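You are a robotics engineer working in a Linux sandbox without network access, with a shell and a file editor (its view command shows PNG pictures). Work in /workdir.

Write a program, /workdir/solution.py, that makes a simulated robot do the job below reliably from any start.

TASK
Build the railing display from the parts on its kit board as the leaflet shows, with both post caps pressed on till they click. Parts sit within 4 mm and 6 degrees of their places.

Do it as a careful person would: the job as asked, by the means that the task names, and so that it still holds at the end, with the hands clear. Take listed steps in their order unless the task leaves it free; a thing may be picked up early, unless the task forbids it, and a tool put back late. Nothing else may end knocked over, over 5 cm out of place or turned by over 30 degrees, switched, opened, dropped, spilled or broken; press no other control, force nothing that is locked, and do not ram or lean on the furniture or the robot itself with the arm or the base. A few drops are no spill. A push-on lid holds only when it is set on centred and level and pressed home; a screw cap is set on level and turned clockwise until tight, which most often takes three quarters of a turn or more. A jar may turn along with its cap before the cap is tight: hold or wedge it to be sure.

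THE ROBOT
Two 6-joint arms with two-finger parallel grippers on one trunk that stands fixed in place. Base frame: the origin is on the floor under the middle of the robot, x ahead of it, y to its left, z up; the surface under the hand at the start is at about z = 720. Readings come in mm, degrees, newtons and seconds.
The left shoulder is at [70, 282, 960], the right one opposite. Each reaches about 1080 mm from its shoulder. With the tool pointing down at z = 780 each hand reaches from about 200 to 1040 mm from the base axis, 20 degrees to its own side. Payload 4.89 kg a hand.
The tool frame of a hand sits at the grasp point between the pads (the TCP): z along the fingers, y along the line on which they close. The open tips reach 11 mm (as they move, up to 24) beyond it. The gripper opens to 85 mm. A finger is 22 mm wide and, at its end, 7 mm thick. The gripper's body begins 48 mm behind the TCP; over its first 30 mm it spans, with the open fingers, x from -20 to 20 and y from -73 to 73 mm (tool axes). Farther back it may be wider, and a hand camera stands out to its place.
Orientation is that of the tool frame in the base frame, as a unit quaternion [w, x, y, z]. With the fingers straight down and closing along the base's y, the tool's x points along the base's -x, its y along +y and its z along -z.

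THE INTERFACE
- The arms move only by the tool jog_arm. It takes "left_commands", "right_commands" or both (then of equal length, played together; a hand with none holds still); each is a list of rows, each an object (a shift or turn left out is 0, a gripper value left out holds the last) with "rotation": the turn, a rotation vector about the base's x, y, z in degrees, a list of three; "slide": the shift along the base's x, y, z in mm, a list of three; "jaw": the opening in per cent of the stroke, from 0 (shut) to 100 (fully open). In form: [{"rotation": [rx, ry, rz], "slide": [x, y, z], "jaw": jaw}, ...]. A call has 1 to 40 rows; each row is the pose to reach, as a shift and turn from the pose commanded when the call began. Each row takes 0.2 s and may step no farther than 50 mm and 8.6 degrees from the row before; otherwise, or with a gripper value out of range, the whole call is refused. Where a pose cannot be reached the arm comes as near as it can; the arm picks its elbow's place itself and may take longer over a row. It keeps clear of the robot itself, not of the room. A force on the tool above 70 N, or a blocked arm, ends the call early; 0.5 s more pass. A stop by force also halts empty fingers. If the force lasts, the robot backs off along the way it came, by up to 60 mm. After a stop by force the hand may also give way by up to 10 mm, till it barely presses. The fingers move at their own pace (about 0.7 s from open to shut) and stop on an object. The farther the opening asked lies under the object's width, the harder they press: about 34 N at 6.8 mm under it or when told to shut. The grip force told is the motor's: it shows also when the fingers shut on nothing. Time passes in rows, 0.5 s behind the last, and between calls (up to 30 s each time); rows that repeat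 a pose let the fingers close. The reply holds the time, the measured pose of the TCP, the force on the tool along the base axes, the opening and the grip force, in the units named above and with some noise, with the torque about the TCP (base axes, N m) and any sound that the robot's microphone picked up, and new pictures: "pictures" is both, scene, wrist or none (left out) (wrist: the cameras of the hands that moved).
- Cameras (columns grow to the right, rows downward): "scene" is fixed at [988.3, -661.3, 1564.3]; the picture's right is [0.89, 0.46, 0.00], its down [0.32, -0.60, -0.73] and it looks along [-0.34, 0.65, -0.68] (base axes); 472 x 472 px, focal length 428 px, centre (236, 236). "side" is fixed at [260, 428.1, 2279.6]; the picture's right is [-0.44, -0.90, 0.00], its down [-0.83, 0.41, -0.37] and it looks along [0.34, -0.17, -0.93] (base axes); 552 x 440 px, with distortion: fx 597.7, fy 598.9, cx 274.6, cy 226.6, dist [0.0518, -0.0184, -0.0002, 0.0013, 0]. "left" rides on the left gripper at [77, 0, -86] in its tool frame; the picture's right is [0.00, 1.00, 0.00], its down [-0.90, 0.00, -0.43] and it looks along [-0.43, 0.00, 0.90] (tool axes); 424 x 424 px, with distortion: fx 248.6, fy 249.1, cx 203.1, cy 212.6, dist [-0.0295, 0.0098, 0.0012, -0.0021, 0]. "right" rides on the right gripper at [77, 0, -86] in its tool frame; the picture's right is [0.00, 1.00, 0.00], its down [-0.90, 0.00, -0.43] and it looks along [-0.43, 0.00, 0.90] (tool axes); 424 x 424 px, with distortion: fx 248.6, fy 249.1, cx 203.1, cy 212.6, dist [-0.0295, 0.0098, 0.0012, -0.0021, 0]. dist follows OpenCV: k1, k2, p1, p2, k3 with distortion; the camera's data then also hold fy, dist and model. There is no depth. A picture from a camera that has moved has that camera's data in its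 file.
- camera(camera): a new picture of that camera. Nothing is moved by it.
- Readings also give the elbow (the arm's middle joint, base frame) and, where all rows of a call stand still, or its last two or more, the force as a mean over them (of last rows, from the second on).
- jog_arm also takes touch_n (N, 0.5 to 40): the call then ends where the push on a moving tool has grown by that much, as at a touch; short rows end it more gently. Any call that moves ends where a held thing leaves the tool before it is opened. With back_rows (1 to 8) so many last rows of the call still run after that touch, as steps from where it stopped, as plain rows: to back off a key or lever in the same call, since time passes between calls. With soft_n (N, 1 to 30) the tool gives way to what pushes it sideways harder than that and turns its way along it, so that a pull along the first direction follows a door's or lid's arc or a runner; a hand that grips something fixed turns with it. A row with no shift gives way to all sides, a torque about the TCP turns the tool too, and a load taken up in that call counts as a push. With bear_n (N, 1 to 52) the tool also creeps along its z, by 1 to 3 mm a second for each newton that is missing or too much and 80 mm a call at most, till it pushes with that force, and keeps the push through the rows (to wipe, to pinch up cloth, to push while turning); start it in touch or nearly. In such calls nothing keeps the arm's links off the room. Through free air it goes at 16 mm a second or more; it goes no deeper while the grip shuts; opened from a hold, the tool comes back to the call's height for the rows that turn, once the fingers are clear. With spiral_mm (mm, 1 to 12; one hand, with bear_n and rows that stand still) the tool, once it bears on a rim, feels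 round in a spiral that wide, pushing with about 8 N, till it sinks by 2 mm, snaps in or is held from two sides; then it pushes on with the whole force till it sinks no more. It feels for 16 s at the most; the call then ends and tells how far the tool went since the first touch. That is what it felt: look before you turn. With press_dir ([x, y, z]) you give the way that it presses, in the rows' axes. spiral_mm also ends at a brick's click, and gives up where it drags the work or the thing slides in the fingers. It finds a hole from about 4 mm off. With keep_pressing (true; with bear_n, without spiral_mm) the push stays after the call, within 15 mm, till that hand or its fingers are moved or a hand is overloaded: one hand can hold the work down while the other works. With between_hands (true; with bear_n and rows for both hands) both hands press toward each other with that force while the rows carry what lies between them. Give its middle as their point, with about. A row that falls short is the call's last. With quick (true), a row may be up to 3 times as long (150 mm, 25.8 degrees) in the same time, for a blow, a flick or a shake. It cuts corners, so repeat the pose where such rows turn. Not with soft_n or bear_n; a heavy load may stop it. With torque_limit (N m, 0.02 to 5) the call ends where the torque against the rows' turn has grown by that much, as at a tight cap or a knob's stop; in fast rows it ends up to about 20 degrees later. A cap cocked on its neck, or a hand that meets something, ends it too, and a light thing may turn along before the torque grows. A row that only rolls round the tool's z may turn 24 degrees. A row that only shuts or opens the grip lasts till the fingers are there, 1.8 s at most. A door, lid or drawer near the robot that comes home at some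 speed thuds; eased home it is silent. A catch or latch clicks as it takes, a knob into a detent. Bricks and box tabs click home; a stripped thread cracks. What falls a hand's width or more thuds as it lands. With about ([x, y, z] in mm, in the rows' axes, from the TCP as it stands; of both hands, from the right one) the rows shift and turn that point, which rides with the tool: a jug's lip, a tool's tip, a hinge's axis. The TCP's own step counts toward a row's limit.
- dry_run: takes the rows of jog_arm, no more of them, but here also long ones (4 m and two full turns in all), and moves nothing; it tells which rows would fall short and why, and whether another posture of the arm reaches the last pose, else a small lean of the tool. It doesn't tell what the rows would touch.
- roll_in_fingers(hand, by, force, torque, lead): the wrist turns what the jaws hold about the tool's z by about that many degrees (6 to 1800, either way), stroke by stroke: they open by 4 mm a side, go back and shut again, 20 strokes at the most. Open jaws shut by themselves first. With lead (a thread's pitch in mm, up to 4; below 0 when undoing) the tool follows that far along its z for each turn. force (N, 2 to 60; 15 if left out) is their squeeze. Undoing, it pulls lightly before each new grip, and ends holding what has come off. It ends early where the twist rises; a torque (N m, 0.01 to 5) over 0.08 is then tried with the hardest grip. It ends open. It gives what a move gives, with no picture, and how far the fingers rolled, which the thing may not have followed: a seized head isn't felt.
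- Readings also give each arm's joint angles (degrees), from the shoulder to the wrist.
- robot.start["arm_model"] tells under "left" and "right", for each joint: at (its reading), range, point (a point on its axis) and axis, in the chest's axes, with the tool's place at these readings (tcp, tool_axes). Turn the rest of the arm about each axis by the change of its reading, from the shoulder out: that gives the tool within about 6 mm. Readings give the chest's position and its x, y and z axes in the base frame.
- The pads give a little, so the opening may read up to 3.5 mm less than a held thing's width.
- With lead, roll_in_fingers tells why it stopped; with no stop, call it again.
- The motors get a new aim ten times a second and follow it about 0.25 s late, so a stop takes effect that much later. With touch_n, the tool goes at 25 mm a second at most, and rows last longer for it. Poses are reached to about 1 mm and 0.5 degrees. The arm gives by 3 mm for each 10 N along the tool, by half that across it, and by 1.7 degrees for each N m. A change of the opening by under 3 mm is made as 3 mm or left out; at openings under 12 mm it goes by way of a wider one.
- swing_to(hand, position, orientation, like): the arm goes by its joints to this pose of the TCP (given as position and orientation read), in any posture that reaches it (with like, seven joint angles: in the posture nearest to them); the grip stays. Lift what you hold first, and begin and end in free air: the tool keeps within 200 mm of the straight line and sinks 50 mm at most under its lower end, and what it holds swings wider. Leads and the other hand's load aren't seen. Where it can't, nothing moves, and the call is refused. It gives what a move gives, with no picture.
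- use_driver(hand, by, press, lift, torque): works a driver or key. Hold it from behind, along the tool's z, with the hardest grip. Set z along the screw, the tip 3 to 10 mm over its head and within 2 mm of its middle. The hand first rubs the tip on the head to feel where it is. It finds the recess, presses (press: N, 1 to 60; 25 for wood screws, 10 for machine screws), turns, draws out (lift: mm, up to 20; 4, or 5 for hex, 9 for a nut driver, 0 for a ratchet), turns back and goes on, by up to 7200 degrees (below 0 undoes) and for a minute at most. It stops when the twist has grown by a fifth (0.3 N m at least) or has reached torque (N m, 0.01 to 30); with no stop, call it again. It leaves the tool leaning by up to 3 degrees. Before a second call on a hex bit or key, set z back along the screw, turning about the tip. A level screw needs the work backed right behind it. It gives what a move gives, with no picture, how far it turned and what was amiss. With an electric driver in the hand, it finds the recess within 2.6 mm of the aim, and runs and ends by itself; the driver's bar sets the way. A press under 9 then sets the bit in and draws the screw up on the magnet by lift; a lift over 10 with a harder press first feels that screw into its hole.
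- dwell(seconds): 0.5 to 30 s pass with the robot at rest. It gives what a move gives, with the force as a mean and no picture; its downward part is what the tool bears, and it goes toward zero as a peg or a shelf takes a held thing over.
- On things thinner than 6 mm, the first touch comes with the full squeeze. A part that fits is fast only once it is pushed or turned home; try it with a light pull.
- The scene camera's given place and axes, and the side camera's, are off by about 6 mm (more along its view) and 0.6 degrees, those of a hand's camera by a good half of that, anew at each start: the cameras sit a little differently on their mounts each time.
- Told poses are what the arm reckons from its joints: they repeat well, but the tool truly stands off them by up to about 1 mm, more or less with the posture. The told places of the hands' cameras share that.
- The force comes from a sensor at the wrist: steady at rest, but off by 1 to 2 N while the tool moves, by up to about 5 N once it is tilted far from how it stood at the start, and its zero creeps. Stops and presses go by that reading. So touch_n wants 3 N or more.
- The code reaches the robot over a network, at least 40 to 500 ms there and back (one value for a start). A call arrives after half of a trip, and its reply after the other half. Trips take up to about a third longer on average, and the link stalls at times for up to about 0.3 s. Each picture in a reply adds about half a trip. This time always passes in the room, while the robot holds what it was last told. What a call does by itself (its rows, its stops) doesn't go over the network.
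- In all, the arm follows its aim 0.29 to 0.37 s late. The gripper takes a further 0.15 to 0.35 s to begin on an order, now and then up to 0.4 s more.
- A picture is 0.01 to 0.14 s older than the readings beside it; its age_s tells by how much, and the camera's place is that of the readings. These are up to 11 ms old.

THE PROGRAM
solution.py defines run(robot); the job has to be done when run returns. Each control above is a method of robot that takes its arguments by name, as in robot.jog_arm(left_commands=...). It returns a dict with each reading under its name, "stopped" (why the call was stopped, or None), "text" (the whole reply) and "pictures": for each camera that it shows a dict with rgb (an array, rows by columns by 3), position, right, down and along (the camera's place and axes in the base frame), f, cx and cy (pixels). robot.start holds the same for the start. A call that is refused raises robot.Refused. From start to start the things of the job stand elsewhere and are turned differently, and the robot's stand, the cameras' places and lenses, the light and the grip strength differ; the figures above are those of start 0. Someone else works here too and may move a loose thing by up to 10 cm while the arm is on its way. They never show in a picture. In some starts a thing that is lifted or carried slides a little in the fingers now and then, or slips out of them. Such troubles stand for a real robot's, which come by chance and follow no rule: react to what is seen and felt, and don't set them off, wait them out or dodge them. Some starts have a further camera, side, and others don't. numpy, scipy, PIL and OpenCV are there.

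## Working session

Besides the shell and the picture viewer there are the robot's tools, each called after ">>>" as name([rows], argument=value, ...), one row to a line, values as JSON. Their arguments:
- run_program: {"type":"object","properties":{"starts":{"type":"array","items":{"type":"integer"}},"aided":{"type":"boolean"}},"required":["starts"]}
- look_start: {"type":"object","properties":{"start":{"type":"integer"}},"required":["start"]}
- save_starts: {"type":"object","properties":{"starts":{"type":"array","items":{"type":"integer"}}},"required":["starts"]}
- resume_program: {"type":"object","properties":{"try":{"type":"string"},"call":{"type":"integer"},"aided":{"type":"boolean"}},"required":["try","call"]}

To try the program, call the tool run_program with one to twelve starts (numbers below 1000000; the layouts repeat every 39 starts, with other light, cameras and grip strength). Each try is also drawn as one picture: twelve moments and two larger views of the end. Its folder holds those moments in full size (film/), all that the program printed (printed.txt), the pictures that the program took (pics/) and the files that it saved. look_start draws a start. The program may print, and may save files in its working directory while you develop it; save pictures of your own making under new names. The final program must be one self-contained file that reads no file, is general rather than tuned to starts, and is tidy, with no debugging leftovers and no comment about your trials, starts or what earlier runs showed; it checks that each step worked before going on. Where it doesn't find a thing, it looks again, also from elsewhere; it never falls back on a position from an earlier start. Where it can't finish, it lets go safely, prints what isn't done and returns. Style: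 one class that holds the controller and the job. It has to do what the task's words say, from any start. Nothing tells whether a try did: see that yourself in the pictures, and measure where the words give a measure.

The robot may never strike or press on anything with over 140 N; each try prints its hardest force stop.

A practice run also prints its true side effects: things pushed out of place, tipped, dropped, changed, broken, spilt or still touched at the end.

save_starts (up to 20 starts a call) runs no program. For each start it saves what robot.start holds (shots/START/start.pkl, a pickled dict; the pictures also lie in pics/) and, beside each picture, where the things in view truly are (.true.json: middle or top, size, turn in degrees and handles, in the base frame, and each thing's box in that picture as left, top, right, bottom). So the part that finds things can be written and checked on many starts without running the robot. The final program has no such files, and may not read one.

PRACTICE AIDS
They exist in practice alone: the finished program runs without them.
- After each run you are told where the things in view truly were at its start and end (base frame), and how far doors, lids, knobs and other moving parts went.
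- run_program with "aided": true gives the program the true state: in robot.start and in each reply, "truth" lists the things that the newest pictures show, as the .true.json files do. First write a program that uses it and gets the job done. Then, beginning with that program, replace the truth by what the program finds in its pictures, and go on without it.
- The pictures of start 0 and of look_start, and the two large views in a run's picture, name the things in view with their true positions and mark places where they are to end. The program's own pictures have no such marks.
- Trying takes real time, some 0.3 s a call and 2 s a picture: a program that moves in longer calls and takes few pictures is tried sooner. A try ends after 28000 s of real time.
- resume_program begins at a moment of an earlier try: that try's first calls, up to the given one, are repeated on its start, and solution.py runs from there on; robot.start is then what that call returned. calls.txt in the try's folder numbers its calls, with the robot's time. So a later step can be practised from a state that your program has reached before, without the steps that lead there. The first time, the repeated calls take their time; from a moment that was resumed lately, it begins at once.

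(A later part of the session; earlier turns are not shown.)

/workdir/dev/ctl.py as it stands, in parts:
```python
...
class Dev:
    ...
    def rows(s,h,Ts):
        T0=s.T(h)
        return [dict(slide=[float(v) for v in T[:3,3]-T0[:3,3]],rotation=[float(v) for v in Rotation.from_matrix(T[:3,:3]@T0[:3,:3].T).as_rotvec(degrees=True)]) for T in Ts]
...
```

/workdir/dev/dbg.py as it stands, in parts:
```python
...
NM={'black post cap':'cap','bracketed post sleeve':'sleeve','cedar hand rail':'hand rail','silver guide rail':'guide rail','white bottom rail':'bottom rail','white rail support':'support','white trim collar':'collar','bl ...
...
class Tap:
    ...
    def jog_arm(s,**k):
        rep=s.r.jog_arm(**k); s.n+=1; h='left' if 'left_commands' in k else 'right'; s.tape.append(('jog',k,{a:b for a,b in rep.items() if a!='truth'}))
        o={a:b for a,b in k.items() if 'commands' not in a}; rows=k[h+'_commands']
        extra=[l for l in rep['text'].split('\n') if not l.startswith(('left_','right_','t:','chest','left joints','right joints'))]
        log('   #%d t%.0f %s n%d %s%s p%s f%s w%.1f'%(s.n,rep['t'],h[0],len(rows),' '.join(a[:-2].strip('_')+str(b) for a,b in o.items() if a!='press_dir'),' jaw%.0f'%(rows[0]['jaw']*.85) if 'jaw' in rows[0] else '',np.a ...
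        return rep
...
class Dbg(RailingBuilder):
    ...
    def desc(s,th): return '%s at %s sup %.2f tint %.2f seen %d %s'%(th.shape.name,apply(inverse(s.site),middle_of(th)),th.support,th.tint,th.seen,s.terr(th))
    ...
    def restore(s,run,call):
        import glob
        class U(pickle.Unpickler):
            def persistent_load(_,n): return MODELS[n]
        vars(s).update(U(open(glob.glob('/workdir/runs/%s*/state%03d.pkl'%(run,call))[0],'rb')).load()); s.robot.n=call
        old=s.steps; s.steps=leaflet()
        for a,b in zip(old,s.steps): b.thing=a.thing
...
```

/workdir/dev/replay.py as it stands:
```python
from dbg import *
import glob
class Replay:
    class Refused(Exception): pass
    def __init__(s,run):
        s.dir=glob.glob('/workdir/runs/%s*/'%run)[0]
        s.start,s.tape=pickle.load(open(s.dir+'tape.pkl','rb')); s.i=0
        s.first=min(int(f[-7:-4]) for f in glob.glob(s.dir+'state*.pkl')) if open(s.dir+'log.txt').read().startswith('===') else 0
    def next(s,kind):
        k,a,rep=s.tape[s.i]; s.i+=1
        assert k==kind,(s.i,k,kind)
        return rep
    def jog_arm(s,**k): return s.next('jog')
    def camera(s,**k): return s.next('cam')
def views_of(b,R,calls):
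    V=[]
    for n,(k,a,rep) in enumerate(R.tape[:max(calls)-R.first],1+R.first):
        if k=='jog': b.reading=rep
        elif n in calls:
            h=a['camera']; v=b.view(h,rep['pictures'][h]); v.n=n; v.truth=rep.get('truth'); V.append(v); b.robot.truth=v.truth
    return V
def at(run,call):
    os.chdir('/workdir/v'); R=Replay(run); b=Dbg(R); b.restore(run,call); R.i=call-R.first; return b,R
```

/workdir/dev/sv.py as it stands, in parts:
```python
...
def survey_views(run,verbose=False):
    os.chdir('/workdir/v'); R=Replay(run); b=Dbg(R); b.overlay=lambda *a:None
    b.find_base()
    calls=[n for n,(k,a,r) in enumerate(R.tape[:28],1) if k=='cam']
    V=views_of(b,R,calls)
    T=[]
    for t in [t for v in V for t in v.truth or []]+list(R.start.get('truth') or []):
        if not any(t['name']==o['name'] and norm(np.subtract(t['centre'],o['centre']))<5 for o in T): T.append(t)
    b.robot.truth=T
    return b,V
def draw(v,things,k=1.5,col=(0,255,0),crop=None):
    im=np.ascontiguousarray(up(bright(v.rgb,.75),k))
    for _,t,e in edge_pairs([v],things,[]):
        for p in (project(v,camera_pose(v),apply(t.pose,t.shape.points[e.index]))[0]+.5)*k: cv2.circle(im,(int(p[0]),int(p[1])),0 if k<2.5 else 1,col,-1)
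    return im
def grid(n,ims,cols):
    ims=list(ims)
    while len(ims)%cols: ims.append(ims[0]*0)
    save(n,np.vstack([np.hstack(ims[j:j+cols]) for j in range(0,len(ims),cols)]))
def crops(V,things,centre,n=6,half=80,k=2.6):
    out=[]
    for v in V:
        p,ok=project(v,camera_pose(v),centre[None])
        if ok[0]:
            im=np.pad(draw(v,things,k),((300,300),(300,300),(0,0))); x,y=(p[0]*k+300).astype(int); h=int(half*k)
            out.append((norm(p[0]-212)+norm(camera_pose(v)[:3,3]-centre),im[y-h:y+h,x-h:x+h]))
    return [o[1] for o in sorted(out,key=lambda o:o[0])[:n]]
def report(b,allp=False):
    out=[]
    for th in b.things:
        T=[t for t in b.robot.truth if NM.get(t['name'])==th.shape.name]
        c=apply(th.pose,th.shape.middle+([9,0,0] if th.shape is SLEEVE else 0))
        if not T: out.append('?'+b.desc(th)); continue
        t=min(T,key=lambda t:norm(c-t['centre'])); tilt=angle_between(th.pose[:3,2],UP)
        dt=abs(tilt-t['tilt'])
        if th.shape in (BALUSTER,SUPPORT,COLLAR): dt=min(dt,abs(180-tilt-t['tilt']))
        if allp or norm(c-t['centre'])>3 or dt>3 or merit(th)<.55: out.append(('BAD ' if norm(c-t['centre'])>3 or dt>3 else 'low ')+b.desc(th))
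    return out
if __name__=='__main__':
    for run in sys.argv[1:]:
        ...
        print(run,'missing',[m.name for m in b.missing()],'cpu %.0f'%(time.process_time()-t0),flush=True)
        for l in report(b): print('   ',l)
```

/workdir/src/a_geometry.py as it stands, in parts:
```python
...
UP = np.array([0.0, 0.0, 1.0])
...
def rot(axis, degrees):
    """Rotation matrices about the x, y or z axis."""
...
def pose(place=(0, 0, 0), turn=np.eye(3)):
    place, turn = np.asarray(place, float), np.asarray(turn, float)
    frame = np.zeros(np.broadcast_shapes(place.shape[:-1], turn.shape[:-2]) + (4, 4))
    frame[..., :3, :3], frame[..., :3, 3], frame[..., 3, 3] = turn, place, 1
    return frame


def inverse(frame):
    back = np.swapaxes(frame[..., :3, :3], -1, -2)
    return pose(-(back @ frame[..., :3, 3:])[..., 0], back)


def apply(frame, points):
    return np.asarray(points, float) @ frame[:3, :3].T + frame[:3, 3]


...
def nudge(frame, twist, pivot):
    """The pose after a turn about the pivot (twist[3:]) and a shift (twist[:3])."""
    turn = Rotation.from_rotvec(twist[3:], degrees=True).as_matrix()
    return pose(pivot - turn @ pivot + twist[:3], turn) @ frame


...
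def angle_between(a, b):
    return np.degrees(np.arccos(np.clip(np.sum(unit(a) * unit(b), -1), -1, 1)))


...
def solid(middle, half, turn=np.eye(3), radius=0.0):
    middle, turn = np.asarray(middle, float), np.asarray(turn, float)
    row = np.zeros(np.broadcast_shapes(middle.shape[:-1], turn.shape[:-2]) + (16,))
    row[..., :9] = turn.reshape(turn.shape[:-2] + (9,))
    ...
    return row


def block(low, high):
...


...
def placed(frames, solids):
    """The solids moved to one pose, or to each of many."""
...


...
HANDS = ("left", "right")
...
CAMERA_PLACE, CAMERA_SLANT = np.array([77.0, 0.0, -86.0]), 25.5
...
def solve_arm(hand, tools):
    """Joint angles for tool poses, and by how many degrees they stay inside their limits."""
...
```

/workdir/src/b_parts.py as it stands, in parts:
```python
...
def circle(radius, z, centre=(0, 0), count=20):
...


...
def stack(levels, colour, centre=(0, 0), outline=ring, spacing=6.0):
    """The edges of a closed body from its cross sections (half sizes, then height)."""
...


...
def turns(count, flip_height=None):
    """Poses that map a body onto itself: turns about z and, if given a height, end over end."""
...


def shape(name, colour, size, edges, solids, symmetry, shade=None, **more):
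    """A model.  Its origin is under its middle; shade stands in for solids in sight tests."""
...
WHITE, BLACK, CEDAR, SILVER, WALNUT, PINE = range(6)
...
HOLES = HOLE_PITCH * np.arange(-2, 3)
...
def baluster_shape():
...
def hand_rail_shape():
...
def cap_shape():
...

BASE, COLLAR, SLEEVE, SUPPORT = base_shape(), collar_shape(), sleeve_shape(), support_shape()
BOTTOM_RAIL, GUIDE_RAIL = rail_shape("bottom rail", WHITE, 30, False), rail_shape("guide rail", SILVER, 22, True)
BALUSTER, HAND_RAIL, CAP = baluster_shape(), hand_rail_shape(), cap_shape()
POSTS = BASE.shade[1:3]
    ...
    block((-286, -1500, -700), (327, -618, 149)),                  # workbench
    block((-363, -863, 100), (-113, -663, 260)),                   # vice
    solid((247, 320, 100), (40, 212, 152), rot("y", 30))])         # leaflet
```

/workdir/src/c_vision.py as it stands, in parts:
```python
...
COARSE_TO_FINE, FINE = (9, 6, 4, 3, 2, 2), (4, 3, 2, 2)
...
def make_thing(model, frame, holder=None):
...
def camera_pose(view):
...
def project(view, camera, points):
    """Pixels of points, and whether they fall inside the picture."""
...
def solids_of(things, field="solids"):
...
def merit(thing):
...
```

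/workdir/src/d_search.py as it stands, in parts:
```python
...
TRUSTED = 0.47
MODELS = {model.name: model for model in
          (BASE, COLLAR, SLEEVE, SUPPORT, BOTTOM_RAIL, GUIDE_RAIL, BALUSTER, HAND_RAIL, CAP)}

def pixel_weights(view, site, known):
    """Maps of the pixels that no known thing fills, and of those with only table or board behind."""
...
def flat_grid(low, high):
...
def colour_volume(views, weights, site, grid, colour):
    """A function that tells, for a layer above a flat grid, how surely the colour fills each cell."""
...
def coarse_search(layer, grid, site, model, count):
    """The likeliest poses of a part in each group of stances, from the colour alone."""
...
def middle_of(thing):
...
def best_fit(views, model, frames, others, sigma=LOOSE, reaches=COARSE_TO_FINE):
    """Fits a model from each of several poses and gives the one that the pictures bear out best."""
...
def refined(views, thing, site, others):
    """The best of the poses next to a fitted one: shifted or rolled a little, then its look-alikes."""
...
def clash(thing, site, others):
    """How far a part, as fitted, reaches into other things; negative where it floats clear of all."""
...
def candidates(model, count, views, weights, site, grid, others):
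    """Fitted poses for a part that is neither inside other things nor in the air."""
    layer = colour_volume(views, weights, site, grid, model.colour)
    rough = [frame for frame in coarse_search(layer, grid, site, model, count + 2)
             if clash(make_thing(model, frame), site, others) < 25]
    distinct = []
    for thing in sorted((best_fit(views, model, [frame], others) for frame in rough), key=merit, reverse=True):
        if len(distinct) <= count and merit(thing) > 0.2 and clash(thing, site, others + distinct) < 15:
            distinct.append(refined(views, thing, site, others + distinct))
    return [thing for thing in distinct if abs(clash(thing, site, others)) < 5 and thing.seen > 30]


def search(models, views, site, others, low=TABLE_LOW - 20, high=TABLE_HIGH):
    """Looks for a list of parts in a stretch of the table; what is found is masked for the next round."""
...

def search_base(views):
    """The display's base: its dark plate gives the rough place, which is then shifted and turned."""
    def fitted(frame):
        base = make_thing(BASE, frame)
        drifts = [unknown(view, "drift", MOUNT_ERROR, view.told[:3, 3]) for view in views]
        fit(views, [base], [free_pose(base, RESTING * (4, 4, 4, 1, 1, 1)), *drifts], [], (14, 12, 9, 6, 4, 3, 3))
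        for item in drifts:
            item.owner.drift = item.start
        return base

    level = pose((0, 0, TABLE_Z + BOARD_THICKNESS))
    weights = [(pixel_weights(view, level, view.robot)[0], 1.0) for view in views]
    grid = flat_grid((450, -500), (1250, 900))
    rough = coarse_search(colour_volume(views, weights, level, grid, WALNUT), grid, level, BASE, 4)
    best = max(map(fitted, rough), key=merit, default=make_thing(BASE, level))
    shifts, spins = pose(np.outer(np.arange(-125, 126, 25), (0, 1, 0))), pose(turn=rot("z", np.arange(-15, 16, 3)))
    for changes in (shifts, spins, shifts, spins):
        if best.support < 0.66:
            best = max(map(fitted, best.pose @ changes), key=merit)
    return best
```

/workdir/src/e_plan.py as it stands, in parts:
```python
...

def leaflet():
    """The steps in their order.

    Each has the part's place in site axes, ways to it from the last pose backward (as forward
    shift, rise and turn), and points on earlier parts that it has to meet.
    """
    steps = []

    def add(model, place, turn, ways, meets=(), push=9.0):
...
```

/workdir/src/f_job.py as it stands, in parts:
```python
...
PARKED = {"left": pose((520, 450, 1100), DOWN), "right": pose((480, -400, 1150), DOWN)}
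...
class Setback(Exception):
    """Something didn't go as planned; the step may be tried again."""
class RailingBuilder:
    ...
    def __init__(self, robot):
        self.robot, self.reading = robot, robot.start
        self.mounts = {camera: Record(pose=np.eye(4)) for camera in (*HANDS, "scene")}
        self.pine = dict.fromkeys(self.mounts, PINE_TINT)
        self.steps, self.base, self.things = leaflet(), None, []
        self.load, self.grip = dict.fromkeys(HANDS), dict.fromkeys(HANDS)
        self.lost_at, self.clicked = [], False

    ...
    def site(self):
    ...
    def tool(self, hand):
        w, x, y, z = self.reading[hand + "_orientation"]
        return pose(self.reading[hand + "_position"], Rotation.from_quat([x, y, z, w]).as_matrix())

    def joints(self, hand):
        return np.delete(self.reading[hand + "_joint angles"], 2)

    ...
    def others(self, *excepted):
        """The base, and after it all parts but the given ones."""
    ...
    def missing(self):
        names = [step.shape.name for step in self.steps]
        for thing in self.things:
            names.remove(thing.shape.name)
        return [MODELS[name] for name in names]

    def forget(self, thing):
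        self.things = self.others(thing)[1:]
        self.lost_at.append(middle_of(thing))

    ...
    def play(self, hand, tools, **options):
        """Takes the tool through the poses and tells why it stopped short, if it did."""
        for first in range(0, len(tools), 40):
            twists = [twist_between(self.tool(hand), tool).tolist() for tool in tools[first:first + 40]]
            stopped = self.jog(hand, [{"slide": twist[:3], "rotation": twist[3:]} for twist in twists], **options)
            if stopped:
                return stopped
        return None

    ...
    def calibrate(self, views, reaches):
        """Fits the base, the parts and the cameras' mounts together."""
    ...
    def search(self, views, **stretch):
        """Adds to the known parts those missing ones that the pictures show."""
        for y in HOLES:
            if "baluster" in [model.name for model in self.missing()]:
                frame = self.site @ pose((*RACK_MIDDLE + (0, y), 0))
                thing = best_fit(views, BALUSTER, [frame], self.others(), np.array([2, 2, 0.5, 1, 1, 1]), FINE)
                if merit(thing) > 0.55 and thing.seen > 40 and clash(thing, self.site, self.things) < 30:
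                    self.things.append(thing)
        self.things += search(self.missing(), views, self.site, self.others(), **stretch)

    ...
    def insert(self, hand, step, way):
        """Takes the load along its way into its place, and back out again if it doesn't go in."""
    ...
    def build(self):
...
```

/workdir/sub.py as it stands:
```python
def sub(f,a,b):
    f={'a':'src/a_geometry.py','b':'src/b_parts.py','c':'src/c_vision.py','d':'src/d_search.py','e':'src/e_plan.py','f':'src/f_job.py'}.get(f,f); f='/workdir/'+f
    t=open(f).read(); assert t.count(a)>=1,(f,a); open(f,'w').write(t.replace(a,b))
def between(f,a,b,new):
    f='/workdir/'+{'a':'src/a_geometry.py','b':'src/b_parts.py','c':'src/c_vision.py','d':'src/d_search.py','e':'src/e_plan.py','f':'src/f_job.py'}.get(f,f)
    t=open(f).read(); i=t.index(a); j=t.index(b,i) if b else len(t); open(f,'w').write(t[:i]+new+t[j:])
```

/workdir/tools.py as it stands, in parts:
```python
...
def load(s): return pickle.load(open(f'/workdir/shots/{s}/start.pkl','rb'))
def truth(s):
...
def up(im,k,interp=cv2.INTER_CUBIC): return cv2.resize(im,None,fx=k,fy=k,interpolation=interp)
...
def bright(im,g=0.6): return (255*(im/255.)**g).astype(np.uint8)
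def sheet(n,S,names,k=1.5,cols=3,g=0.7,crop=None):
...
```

```bash
cd /workdir && cat > /tmp/a.py <<'E'
import sys; sys.path.insert(0,'/workdir/dev')
from sv import *
import d_search
ims=[]
for run,c,m in (('012_start3',(991,293,744),CAP),('012_start4',(787,-283,830),SLEEVE)):
    b,V=survey_views(run); b.calibrate(V,COARSE_TO_FINE); b.search(V); b.calibrate(V,FINE)
    ims+=crops(V,b.others(),np.array(c,float),4,100 if m is SLEEVE else 50,1.6 if m is SLEEVE else 3.2)
    grid_=flat_grid(TABLE_LOW-20,TABLE_HIGH); known=np.concatenate([placed(b.site,POSTS),solids_of(b.others()[1:],'shade')])
    W=[pixel_weights(v,b.site,known) for v in V]
    layer=colour_volume(V,W,b.site,grid_,m.colour)
    for f in coarse_search(layer,grid_,b.site,m,3):
        th=best_fit(V,m,[f],b.others()); print(m.name,apply(f,m.middle)-c,'tilt %d'%angle_between(f[:3,2],UP),'clash %.0f'%clash(make_thing(m,f),b.site,b.others()),'->',b.desc(th)[:95],'clash %.0f'%clash(th,b.site,b.others()))
        if norm(middle_of(th)-c)<25: th=refined(V,th,b.site,b.others()); print('   ref',b.desc(th),'clash %.1f'%clash(th,b.site,b.others()))
grid('t',[cv2.resize(i,(320,320)) for i in ims],4)
E
python /tmp/a.py
```

```text
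cap [ 2.7  7.5 -6.9] tilt 0 clash 15 -> cap at [124.4 111.8  12. ] sup 0.40 tint 0.67 seen 463 vs truth [-2.9  2.4 -0.9] yaw -9.7/-94 t clash 12
   ref cap at [127.5 111.   12.7] sup 0.70 tint 0.81 seen 565 vs truth [ 0.2  1.6 -0.2] yaw -4.7/-94 tilt 18.7/19 clash 13.1
cap [-97.2 111.6   4.3] tilt 0 clash 28 -> cap at [ 29.  217.7  13.5] sup 0.27 tint 0.45 seen 171 vs truth [-98.3 108.3   0.7] yaw 44.5/-9 clash 33
cap [-21.3   3.6   4.1] tilt 0 clash 1 -> cap at [107.2 113.3  20.8] sup 0.29 tint 0.57 seen 407 vs truth [-20.1   3.9   8. ] yaw 15.5/-9 clash 3
   ref cap at [111.3 111.8  18.5] sup 0.39 tint 0.58 seen 423 vs truth [-16.    2.4   5.6] yaw -1.4/-94 tilt 36.4/19 clash 10.5
sleeve [ 2.  -1.5 -0. ] tilt 0 clash -0 -> sleeve at [ -73.3 -566.9   98.3] sup 0.22 tint 0.39 seen 635 vs truth [10.6  3.  -0.7] yaw 29.3 clash 1
   ref sleeve at [ -71.9 -558.    98.9] sup 0.82 tint 0.66 seen 511 vs truth [ 0.3 -0.6 -0.1] yaw -115.6/-116 tilt 0.0/0 clash 0.1
sleeve [-14.   18.5  -0. ] tilt 0 clash -0 -> sleeve at [ -83.1 -547.1   96.9] sup 0.22 tint 0.32 seen 662 vs truth [-3.5 26.7 -1.7] yaw 66.6 clash 4
   ref sleeve at [ -77.9 -550.8   98.2] sup 0.33 tint 0.52 seen 468 vs truth [-5.4  6.4 -1.1] yaw -112.5/-116 tilt 5.5/0 clash 3.8
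sleeve [ 237.5 1126.6   -0. ] tilt 0 clash 5 -> sleeve at [159.8 558.3  97.4] sup 0.31 tint 0.70 seen 389 vs truth [105.1 842.  -12.6] yaw 13.7 clash 7
sleeve [ 289.5 1130.6  -82. ] tilt 89 clash 2 -> sleeve at [216.2 567.7  12.7] sup 0.30 tint 0.60 seen 494 vs truth [152.2 858.3 -97.1] yaw 93.4 clash 12
sleeve [ 253.5 1106.6  -82. ] tilt 89 clash 42 -> sleeve at [175.9 537.6  17.3] sup 0.24 tint 0.53 seen 622 vs truth [107.2 826.6 -92.3] yaw 125. clash 43
sleeve [ 237.5 1070.6  -82. ] tilt 90 clash 54 -> sleeve at [163.  507.3  19. ] sup 0.29 tint 0.42 seen 758 vs truth [ 91.  791.7 -91.1] yaw 161. clash 52
sleeve [-10.   18.5   5.7] tilt 14 clash 0 -> sleeve at [ -86.3 -545.6  101.5] sup 0.21 tint 0.31 seen 710 vs truth [-7.4 28.3  3.3] yaw 71.2 clash 3
   ref sleeve at [ -82.7 -541.6   90.8] sup 0.29 tint 0.47 seen 454 vs truth [-9.9 15.5 -9.3] yaw -110.9/-116 tilt 12.0/0 clash 13.9
sleeve [ 197.5 1066.6   -1.5] tilt 39 clash 19 -> sleeve at [120.5 504.4  94.2] sup 0.29 tint 0.76 seen 515 vs truth [ 65.6 785.4 -13.1] yaw -3.8 clash 16
sleeve [ 181.5 1090.6   -1.5] tilt 39 clash 1 -> sleeve at [104.7 522.4  97.8] sup 0.26 tint 0.54 seen 603 vs truth [ 48.5 805.5  -7.1] yaw 11.7 clash 0
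```

View /workdir/v/t.png

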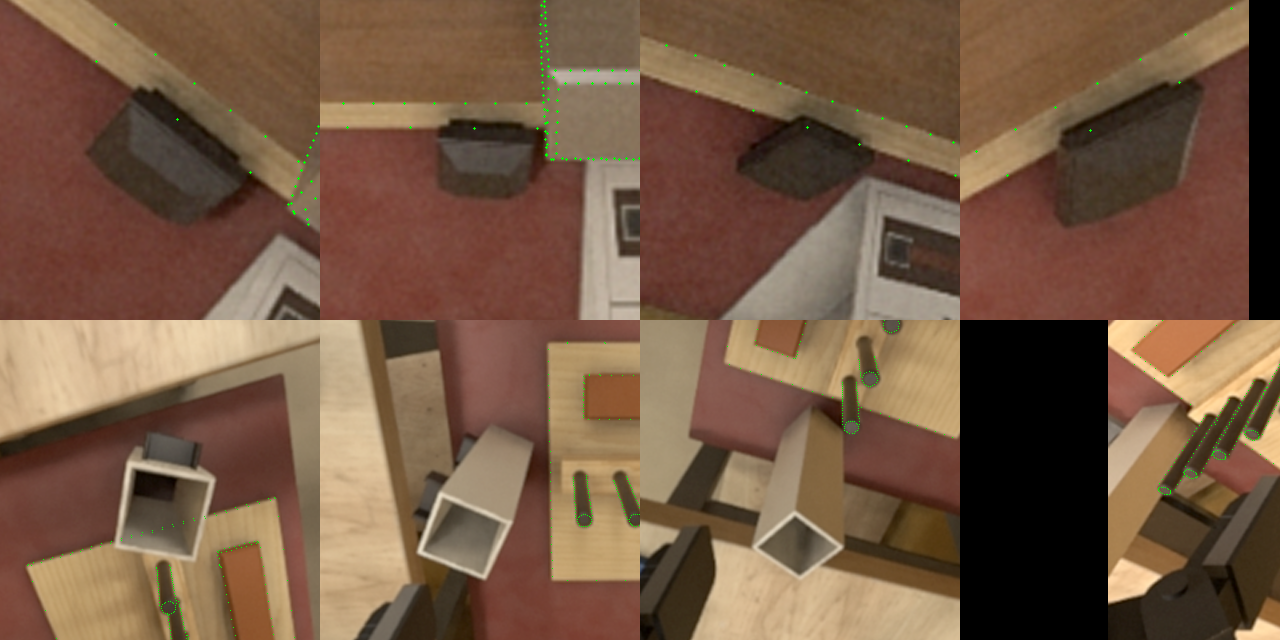

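```bash
cd /workdir && cat > /tmp/a.py <<'E'
import sys; sys.path.insert(0,'/workdir/dev')
from sv import *
from tools import truth
from collections import Counter
C=Counter()
for i in range(39):
    T=truth(i); g=[t for t in T if 'base' in t['name']]
    for t in T:
        if g and t['name'] not in NM and 'base' not in t['name']: C[t['name'],tuple(np.subtract(t['centre'],(*g[0]['centre'][:2],731))),tuple(t['size']),t['tilt']]+=1
for k,v in C.items(): print(k[0],np.array(k[1]),k[2:],v)
b,V=survey_views('012_start3'); b.calibrate(V,COARSE_TO_FINE)
ims=[]
for k in (0,2,3):
    v=V[k]; im=np.ascontiguousarray(up(bright(v.rgb,.7),1))
    P=np.array([(137,y,-11) for y in range(100,620,20)]+[(137+z*.577,y,z-11) for y in (160,600) for z in range(0,280,20)],float)
    px,ok=project(v,inverse(b.site)@camera_pose(v),P)
    for p,q in zip(px[ok],P[ok]): cv2.circle(im,tuple(p.astype(int).tolist()),1,(0,0,255) if q[1]%100==0 else (0,255,0),-1)
    ims.append(im)
grid('t',ims,3)
E
python /tmp/a.py
```

```text
(no output)
```

View /workdir/v/t.png

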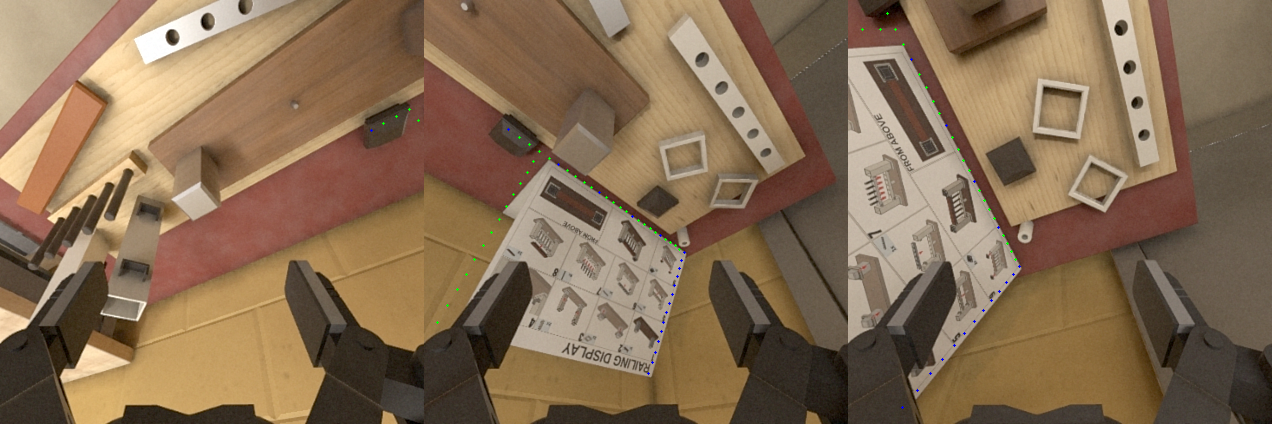

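```bash
cd /workdir && cat > /tmp/a.py <<'E'
import sys; sys.path.insert(0,'/workdir/dev')
from sv import *
def lf(W,L): return shape('leaflet',WHITE,(2,W,L),[stack([(.3,W/2,0),(.3,W/2,L)],WHITE)],[block((0,-W/2,0),(1,W/2,L))],turns(1))
ims=[]
for run in ('009','012_start1','012_start2','012_start3','012_start4','012_start5','012_start6'):
    b,V=survey_views(run); b.calibrate(V,COARSE_TO_FINE)
    m=lf(420,297)
    th=best_fit(V[:6],m,[b.site@pose((140,y,-11),rot('y',30)) for y in range(200,440,15)],b.others(),np.array([10,10,3,.1,4,1]))
    R=[(merit(t),W,L,t) for W in (416,420,424,430) for L in (290,297,304,310,316) for t in [best_fit(V[:6],lf(W,L),[th.pose],b.others(),np.array([10,10,3,.1,4,1]))]]
    s,W,L,th=max(R,key=lambda r:r[0]); P=inverse(b.site)@th.pose
    print(run,b.site[:2,3],W,L,P[:3,3],Rotation.from_matrix(P[:3,:3]).as_rotvec(degrees=True),'%.2f %.2f %d'%(th.support,th.tint,th.seen))
    ims.append(draw(V[2],[th,b.base],1))
grid('t',ims[:6],3)
E
python /tmp/a.py
```

```text
009 [812.1 183.2] 420 310 [135.8 318.6  -6.4] [-0.  29.6  0.2] 0.92 0.96 181
012_start1 [863.9 234.3] 420 304 [134.2 382.4  -7.1] [-0.4 29.7  1.4] 0.91 0.97 211
012_start2 [813.7 182.2] 420 316 [135.1 396.4  -6.7] [ 0.4 29.8 -1.4] 0.91 0.96 188
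012_start3 [863.6 183.7] 424 304 [136.3 390.9  -8.8] [-0.1 29.8  0.5] 0.90 0.97 204
012_start4 [863.  282.7] 420 316 [127.8 380.7  -6.2] [-0.  29.9  0. ] 0.87 0.96 195
012_start5 [813.4 232.6] 420 310 [133.9 379.1  -6.3] [ 0.3 29.7 -1. ] 0.94 0.97 188
012_start6 [813.  183.2] 420 316 [134.8 389.2  -6.8] [ 0.1 29.9 -0.5] 0.90 0.93 199
```

View /workdir/v/t.png

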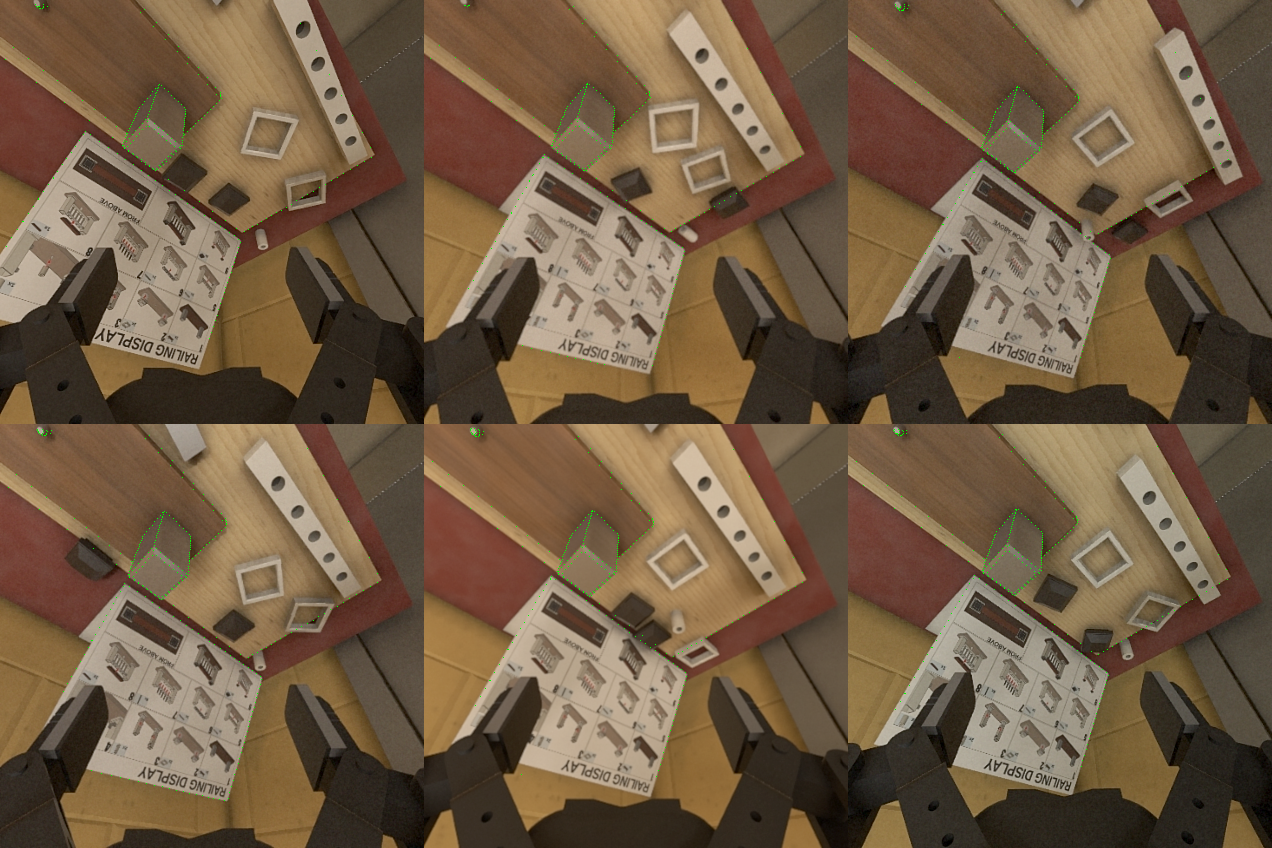

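```bash
cd /workdir && python - <<'E'
from sub import *
sub('b','''BASE, COLLAR, SLEEVE, SUPPORT =''','''def leaflet_shape():
    """The sheet on its stand, in axes along the sheet."""
    solids = [block((0, -210, -2), (8, 210, 310)), block((0, -210, 60), (40, 210, 310)), block((0, -210, 150), (90, 210, 310))]
    return shape("leaflet", WHITE, (1, 420, 308), [stack([(0.3, 210, 0), (0.3, 210, 308)], WHITE)], solids, turns(1))


BASE, COLLAR, SLEEVE, SUPPORT =''')
sub('b','BALUSTER, HAND_RAIL, CAP = baluster_shape(), hand_rail_shape(), cap_shape()','BALUSTER, HAND_RAIL, CAP, LEAFLET = baluster_shape(), hand_rail_shape(), cap_shape(), leaflet_shape()')
sub('b','''(-113, -663, 260)),                   # vice
    solid((247, 320, 100), (40, 212, 152), rot("y", 30))])         # leaflet''','''(-113, -663, 260))])                  # vice''')
sub('d','HAND_RAIL, CAP)}','HAND_RAIL, CAP, LEAFLET)}')
sub('d','''        if len(distinct) <= count and merit(thing) > 0.2 and clash(thing, site, others + distinct) < 15:
            distinct.append(refined(views, thing, site, others + distinct))
    return [thing for thing in distinct if abs(clash(thing, site, others)) < 5 and thing.seen > 30]
''','''        if len(distinct) < count and merit(thing) > 0.12 and clash(thing, site, others + distinct) < 20:
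            thing = refined(views, thing, site, others + distinct)
            if merit(thing) > TRUSTED and abs(clash(thing, site, others + distinct)) < 6 and thing.seen > 30:
                found.append(thing)
                distinct += [thing] * (merit(thing) > 0.6)
    return found
''')
sub('d','    distinct = []\n','    found, distinct = [], []\n')
sub('d','''def search_base(''','''def search_leaflet(views, site, others):
    """The leaflet, which leans back on its stand somewhere behind the board."""
    frames = [site @ pose((x, y, -7), rot("y", 30)) for x in (135, 170) for y in range(-400, 460, 20)]
    leaflet = best_fit(views, LEAFLET, frames, others, np.array([12, 12, 1, 0.1, 1, 4]))
    return [leaflet] if merit(leaflet) > TRUSTED and leaflet.seen > 30 else []


def search_base(''')
sub('e','def leaflet():','def building_steps():')
sub('f','= leaflet(), None','= building_steps(), None')
sub('dev/dbg.py','leaflet()','building_steps()')
sub('f','names = [step.shape.name for step in self.steps]','names = [LEAFLET.name] + [step.shape.name for step in self.steps]')
sub('f','''        for y in HOLES:
            if "baluster" in [model.name for model in self.missing()]:''','''        if self.lacks(LEAFLET):
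            self.things += search_leaflet(views, self.site, self.others())
        for y in HOLES:
            if self.lacks(BALUSTER):''')
sub('f','self.things += search(self.missing(), views,','self.things += search([model for model in self.missing() if model is not LEAFLET],\n                              views,')
sub('f','''    def forget(''','''    def lacks(self, model):
        return any(other is model for other in self.missing())

    def forget(''')
sub('dev/sv.py',"        if not T: out.append","        if th.shape is LEAFLET: continue\n        if not T: out.append")
sub('dev/sv.py',"        for l in report(b): print('   ',l)","        for l in report(b): print('   ',l)\n        b.robot.n=0; b.save(); os.rename('state000.pkl','/workdir/surv/%s.pkl'%run.split('start')[-1].lstrip('0').replace('9','0',run=='009'))")
sub('dev/sv.py',"os.chdir('/workdir/v');","os.makedirs('/tmp/w%d'%os.getpid(),exist_ok=True); os.chdir('/tmp/w%d'%os.getpid());")
sub('dev/sv.py',""".lstrip('0').replace('9','0',run=='009'))""",")")
E
mkdir -p surv; (python dev/sv.py 009_start0 012_start{1,2,3} > /tmp/o1 2>&1 &  python dev/sv.py 012_start{4,5,6} > /tmp/o2 2>&1; wait); cat /tmp/o1 /tmp/o2 | cut -c1-170
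cat > dev/sim.py <<'E'
"""planner test with an ideal robot and no pictures"""
from replay import *
from tools import truth
class Fake:
    class Refused(Exception): pass
    def __init__(s):
        s.T={h:PARKED[h].copy() for h in HANDS}; s.w=dict.fromkeys(HANDS,85.); s.t=0; s.start=s.rep(); s.width=None; s.heard=None
    def rep(s):
        r={'t':s.t,'stopped':None,'text':''}
        for h in HANDS:
            q=Rotation.from_matrix(s.T[h][:3,:3]).as_quat(); r[h+'_position']=s.T[h][:3,3].tolist(); r[h+'_orientation']=[q[3],*q[:3]]
            r[h+'_joint angles']=np.insert(solve_arm(h,s.T[h])[0],2,0); r[h+'_grip_width']=s.w[h]; r[h+'_force']=[0,0,0.]
        return r
    def jog_arm(s,**k):
        h='left' if 'left_commands' in k else 'right'; rows=k[h+'_commands']; r=rows[-1]; s.t+=.2*len(rows)+.8
        s.T[h]=nudge(s.T[h],np.r_[r.get('slide',[0,0,0]),r.get('rotation',[0,0,0])].astype(float),s.T[h][:3,3])
        if 'jaw' in r: s.w[h]=max(r['jaw']*.85,s.width or 0)
        out=s.rep()
        if 'bear_n' in k: out['heard']='snap'
        return out
class Sim(Dbg):
    def view(s,c,picture=None): return Record(told=s.tool(c)@pose(CAMERA_PLACE,rot('y',-CAMERA_SLANT)))
    def measure(s,views,thing,belief): thing.support=thing.tint=.9; thing.seen=200
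    def measure_grip(s,*a): return True
    def review(s,*a,**k): return []
    def inspect(s,step,thing,*a): thing.seated,step.thing=True,thing; s.line+=' ' 
    def save(s): pass
    def find_missing(s,*a): raise Setback('lost')
    def pick(s,thing,hand,grasp,*a):
        s.line+='%s:%s%d'%(thing.shape.name[:3],hand[0],angle_between((thing.pose@grasp)[:3,2],-UP)); s.robot.r.width=thing.shape.size[1]; super().pick(thing,hand,grasp,*a); s.robot.r.width=None
    def set_down(s,*a): s.line+='>'; super().set_down(*a)
    def look_at(s,*a):
        v=super().look_at(*a)
        if v is None: s.line+='(blind)'
        return v
def tpose(t):
    m=MODELS[NM[t['name']]]; c=np.array(t['centre'],float)
    if t['tilt']>2 and m is SLEEVE and t['tilt']<60: R=rot('x',t['tilt'])@rot('z',t['yaw'])
    elif t['tilt']>60: R=rot('z',t['yaw'])@rot('x',90)
    else: R=rot('z',t['yaw'])
    return make_thing(m,pose(c-R@(m.middle+([9,0,0] if m is SLEEVE else 0))+(UP*5 if 2<t['tilt']<30 and m is not SLEEVE else 0),R))
def make(i):
    os.makedirs('/tmp/w%d'%os.getpid(),exist_ok=True); os.chdir('/tmp/w%d'%os.getpid()); open('log.txt','w')
    b=Sim(Fake()); b.line=''
    class U(pickle.Unpickler):
        def persistent_load(_,n): return MODELS[n]
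    if os.path.exists('/workdir/surv/%d.pkl'%i):
        S=U(open('/workdir/surv/%d.pkl'%i,'rb')).load(); b.base,b.things=S['base'],S['things']; b.line='* '
        for t in b.things: vars(t).update({k:v for k,v in vars(make_thing(t.shape,t.pose)).items() if k not in vars(t)})
    else:
        T=truth(i); c=[t for t in T if 'base' in t['name']][0]['centre']; b.base=make_thing(BASE,pose((*c[:2],731)))
        b.things=[tpose(t) for t in T if t['name'] in NM]+[make_thing(LEAFLET,b.site@pose((134,385,-7),rot('y',30)))]
    for k,m in enumerate(b.missing()): b.line+='+'+m.name[:3]; b.things.append(make_thing(m,b.site@pose((-100,260+80*k,0))))
    return b
if __name__=='__main__':
    for i in map(int,sys.argv[1:]):
        t0=time.process_time(); b=make(i); msgs=[]; f_job.print=lambda *a:msgs.append(' '.join(map(str,a)))
        try: b.build()
        except Setback as e: msgs.append(str(e))
        print(i,b.site[:2,3].astype(int),b.line,'t%d cpu%d'%(b.robot.r.t,time.process_time()-t0),list(dict.fromkeys(msgs)) or '',flush=True)
E
(python dev/sim.py 0 1 2 3 > /tmp/o1 2>&1 &  python dev/sim.py 4 5 6 > /tmp/o2 2>&1; wait); cat /tmp/o1 /tmp/o2 | cut -c1-330
```

```text
Traceback (most recent call last):
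  File "/workdir/dev/sv.py", line 45, in <module>
    t0=time.process_time(); b,V=survey_views(run); b.calibrate(V,COARSE_TO_FINE); b.search(V); b.calibrate(V,FINE)
                                                                                  ~~~~~~~~^^^
  File "/workdir/dev/dbg.py", line 51, in search
    n=len(s.things); super().search(views,**k)
                     ~~~~~~~~~~~~~~^^^^^^^^^^^
  File "/workdir/src/f_job.py", line 244, in search
    self.things += search([model for model in self.missing() if model is not LEAFLET],
                   ~~~~~~^^^^^^^^^^^^^^^^^^^^^^^^^^^^^^^^^^^^^^^^^^^^^^^^^^^^^^^^^^^^^
  File "/workdir/src/d_search.py", line 210, in search
    for thing in candidates(MODELS[name], wanted.count(name), views, weights, site, grid, others + found)]
                 ~~~~~~~~~~^^^^^^^^^^^^^^^^^^^^^^^^^^^^^^^^^^^^^^^^^^^^^^^^^^^^^^^^^^^^^^^^^^^^^^^^^^^^^^
  File "/workdir/src/d_search.py", line 199, in candidates
    distinct += [thing] * (merit(thing) > 0.6)
                ~~~~~~~~^~~~~~~~~~~~~~~~~~~~~~
TypeError: can't multiply sequence by non-int of type 'numpy.bool'
Traceback (most recent call last):
  File "/workdir/dev/sv.py", line 45, in <module>
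    t0=time.process_time(); b,V=survey_views(run); b.calibrate(V,COARSE_TO_FINE); b.search(V); b.calibrate(V,FINE)
                                                                                  ~~~~~~~~^^^
  File "/workdir/dev/dbg.py", line 51, in search
    n=len(s.things); super().search(views,**k)
                     ~~~~~~~~~~~~~~^^^^^^^^^^^
  File "/workdir/src/f_job.py", line 244, in search
    self.things += search([model for model in self.missing() if model is not LEAFLET],
                   ~~~~~~^^^^^^^^^^^^^^^^^^^^^^^^^^^^^^^^^^^^^^^^^^^^^^^^^^^^^^^^^^^^^
  File "/workdir/src/d_search.py", line 210, in search
    for thing in candidates(MODELS[name], wanted.count(name), views, weights, site, grid, others + found)]
                 ~~~~~~~~~~^^^^^^^^^^^^^^^^^^^^^^^^^^^^^^^^^^^^^^^^^^^^^^^^^^^^^^^^^^^^^^^^^^^^^^^^^^^^^^
  File "/workdir/src/d_search.py", line 199, in candidates
    distinct += [thing] * (merit(thing) > 0.6)
                ~~~~~~~~^~~~~~~~~~~~~~~~~~~~~~
TypeError: can't multiply sequence by non-int of type 'numpy.bool'
0 [813 183] col:l30 col:l30 sle:l60 sle:l45 sup:l30 bot:l0 gui:l0 bal:l15 bal:l15 bal:l15 bal:l30 bal:l30 han:l0 cap:l0 cap:l15  t702 cpu26 
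Traceback (most recent call last):
  File "/workdir/dev/sim.py", line 57, in <module>
    t0=time.process_time(); b=make(i); msgs=[]; f_job.print=lambda *a:msgs.append(' '.join(map(str,a)))
                              ~~~~^^^
  File "/workdir/dev/sim.py", line 51, in make
    T=truth(i); c=[t for t in T if 'base' in t['name']][0]['centre']; b.base=make_thing(BASE,pose((*c[:2],731)))
                  ~~~~~~~~~~~~~~~~~~~~~~~~~~~~~~~~~~~~~^^^
IndexError: list index out of range
Traceback (most recent call last):
  File "/workdir/dev/sim.py", line 57, in <module>
    t0=time.process_time(); b=make(i); msgs=[]; f_job.print=lambda *a:msgs.append(' '.join(map(str,a)))
                              ~~~~^^^
  File "/workdir/dev/sim.py", line 51, in make
    T=truth(i); c=[t for t in T if 'base' in t['name']][0]['centre']; b.base=make_thing(BASE,pose((*c[:2],731)))
                  ~~~~~~~~~~~~~~~~~~~~~~~~~~~~~~~~~~~~~^^^
IndexError: list index out of range
```

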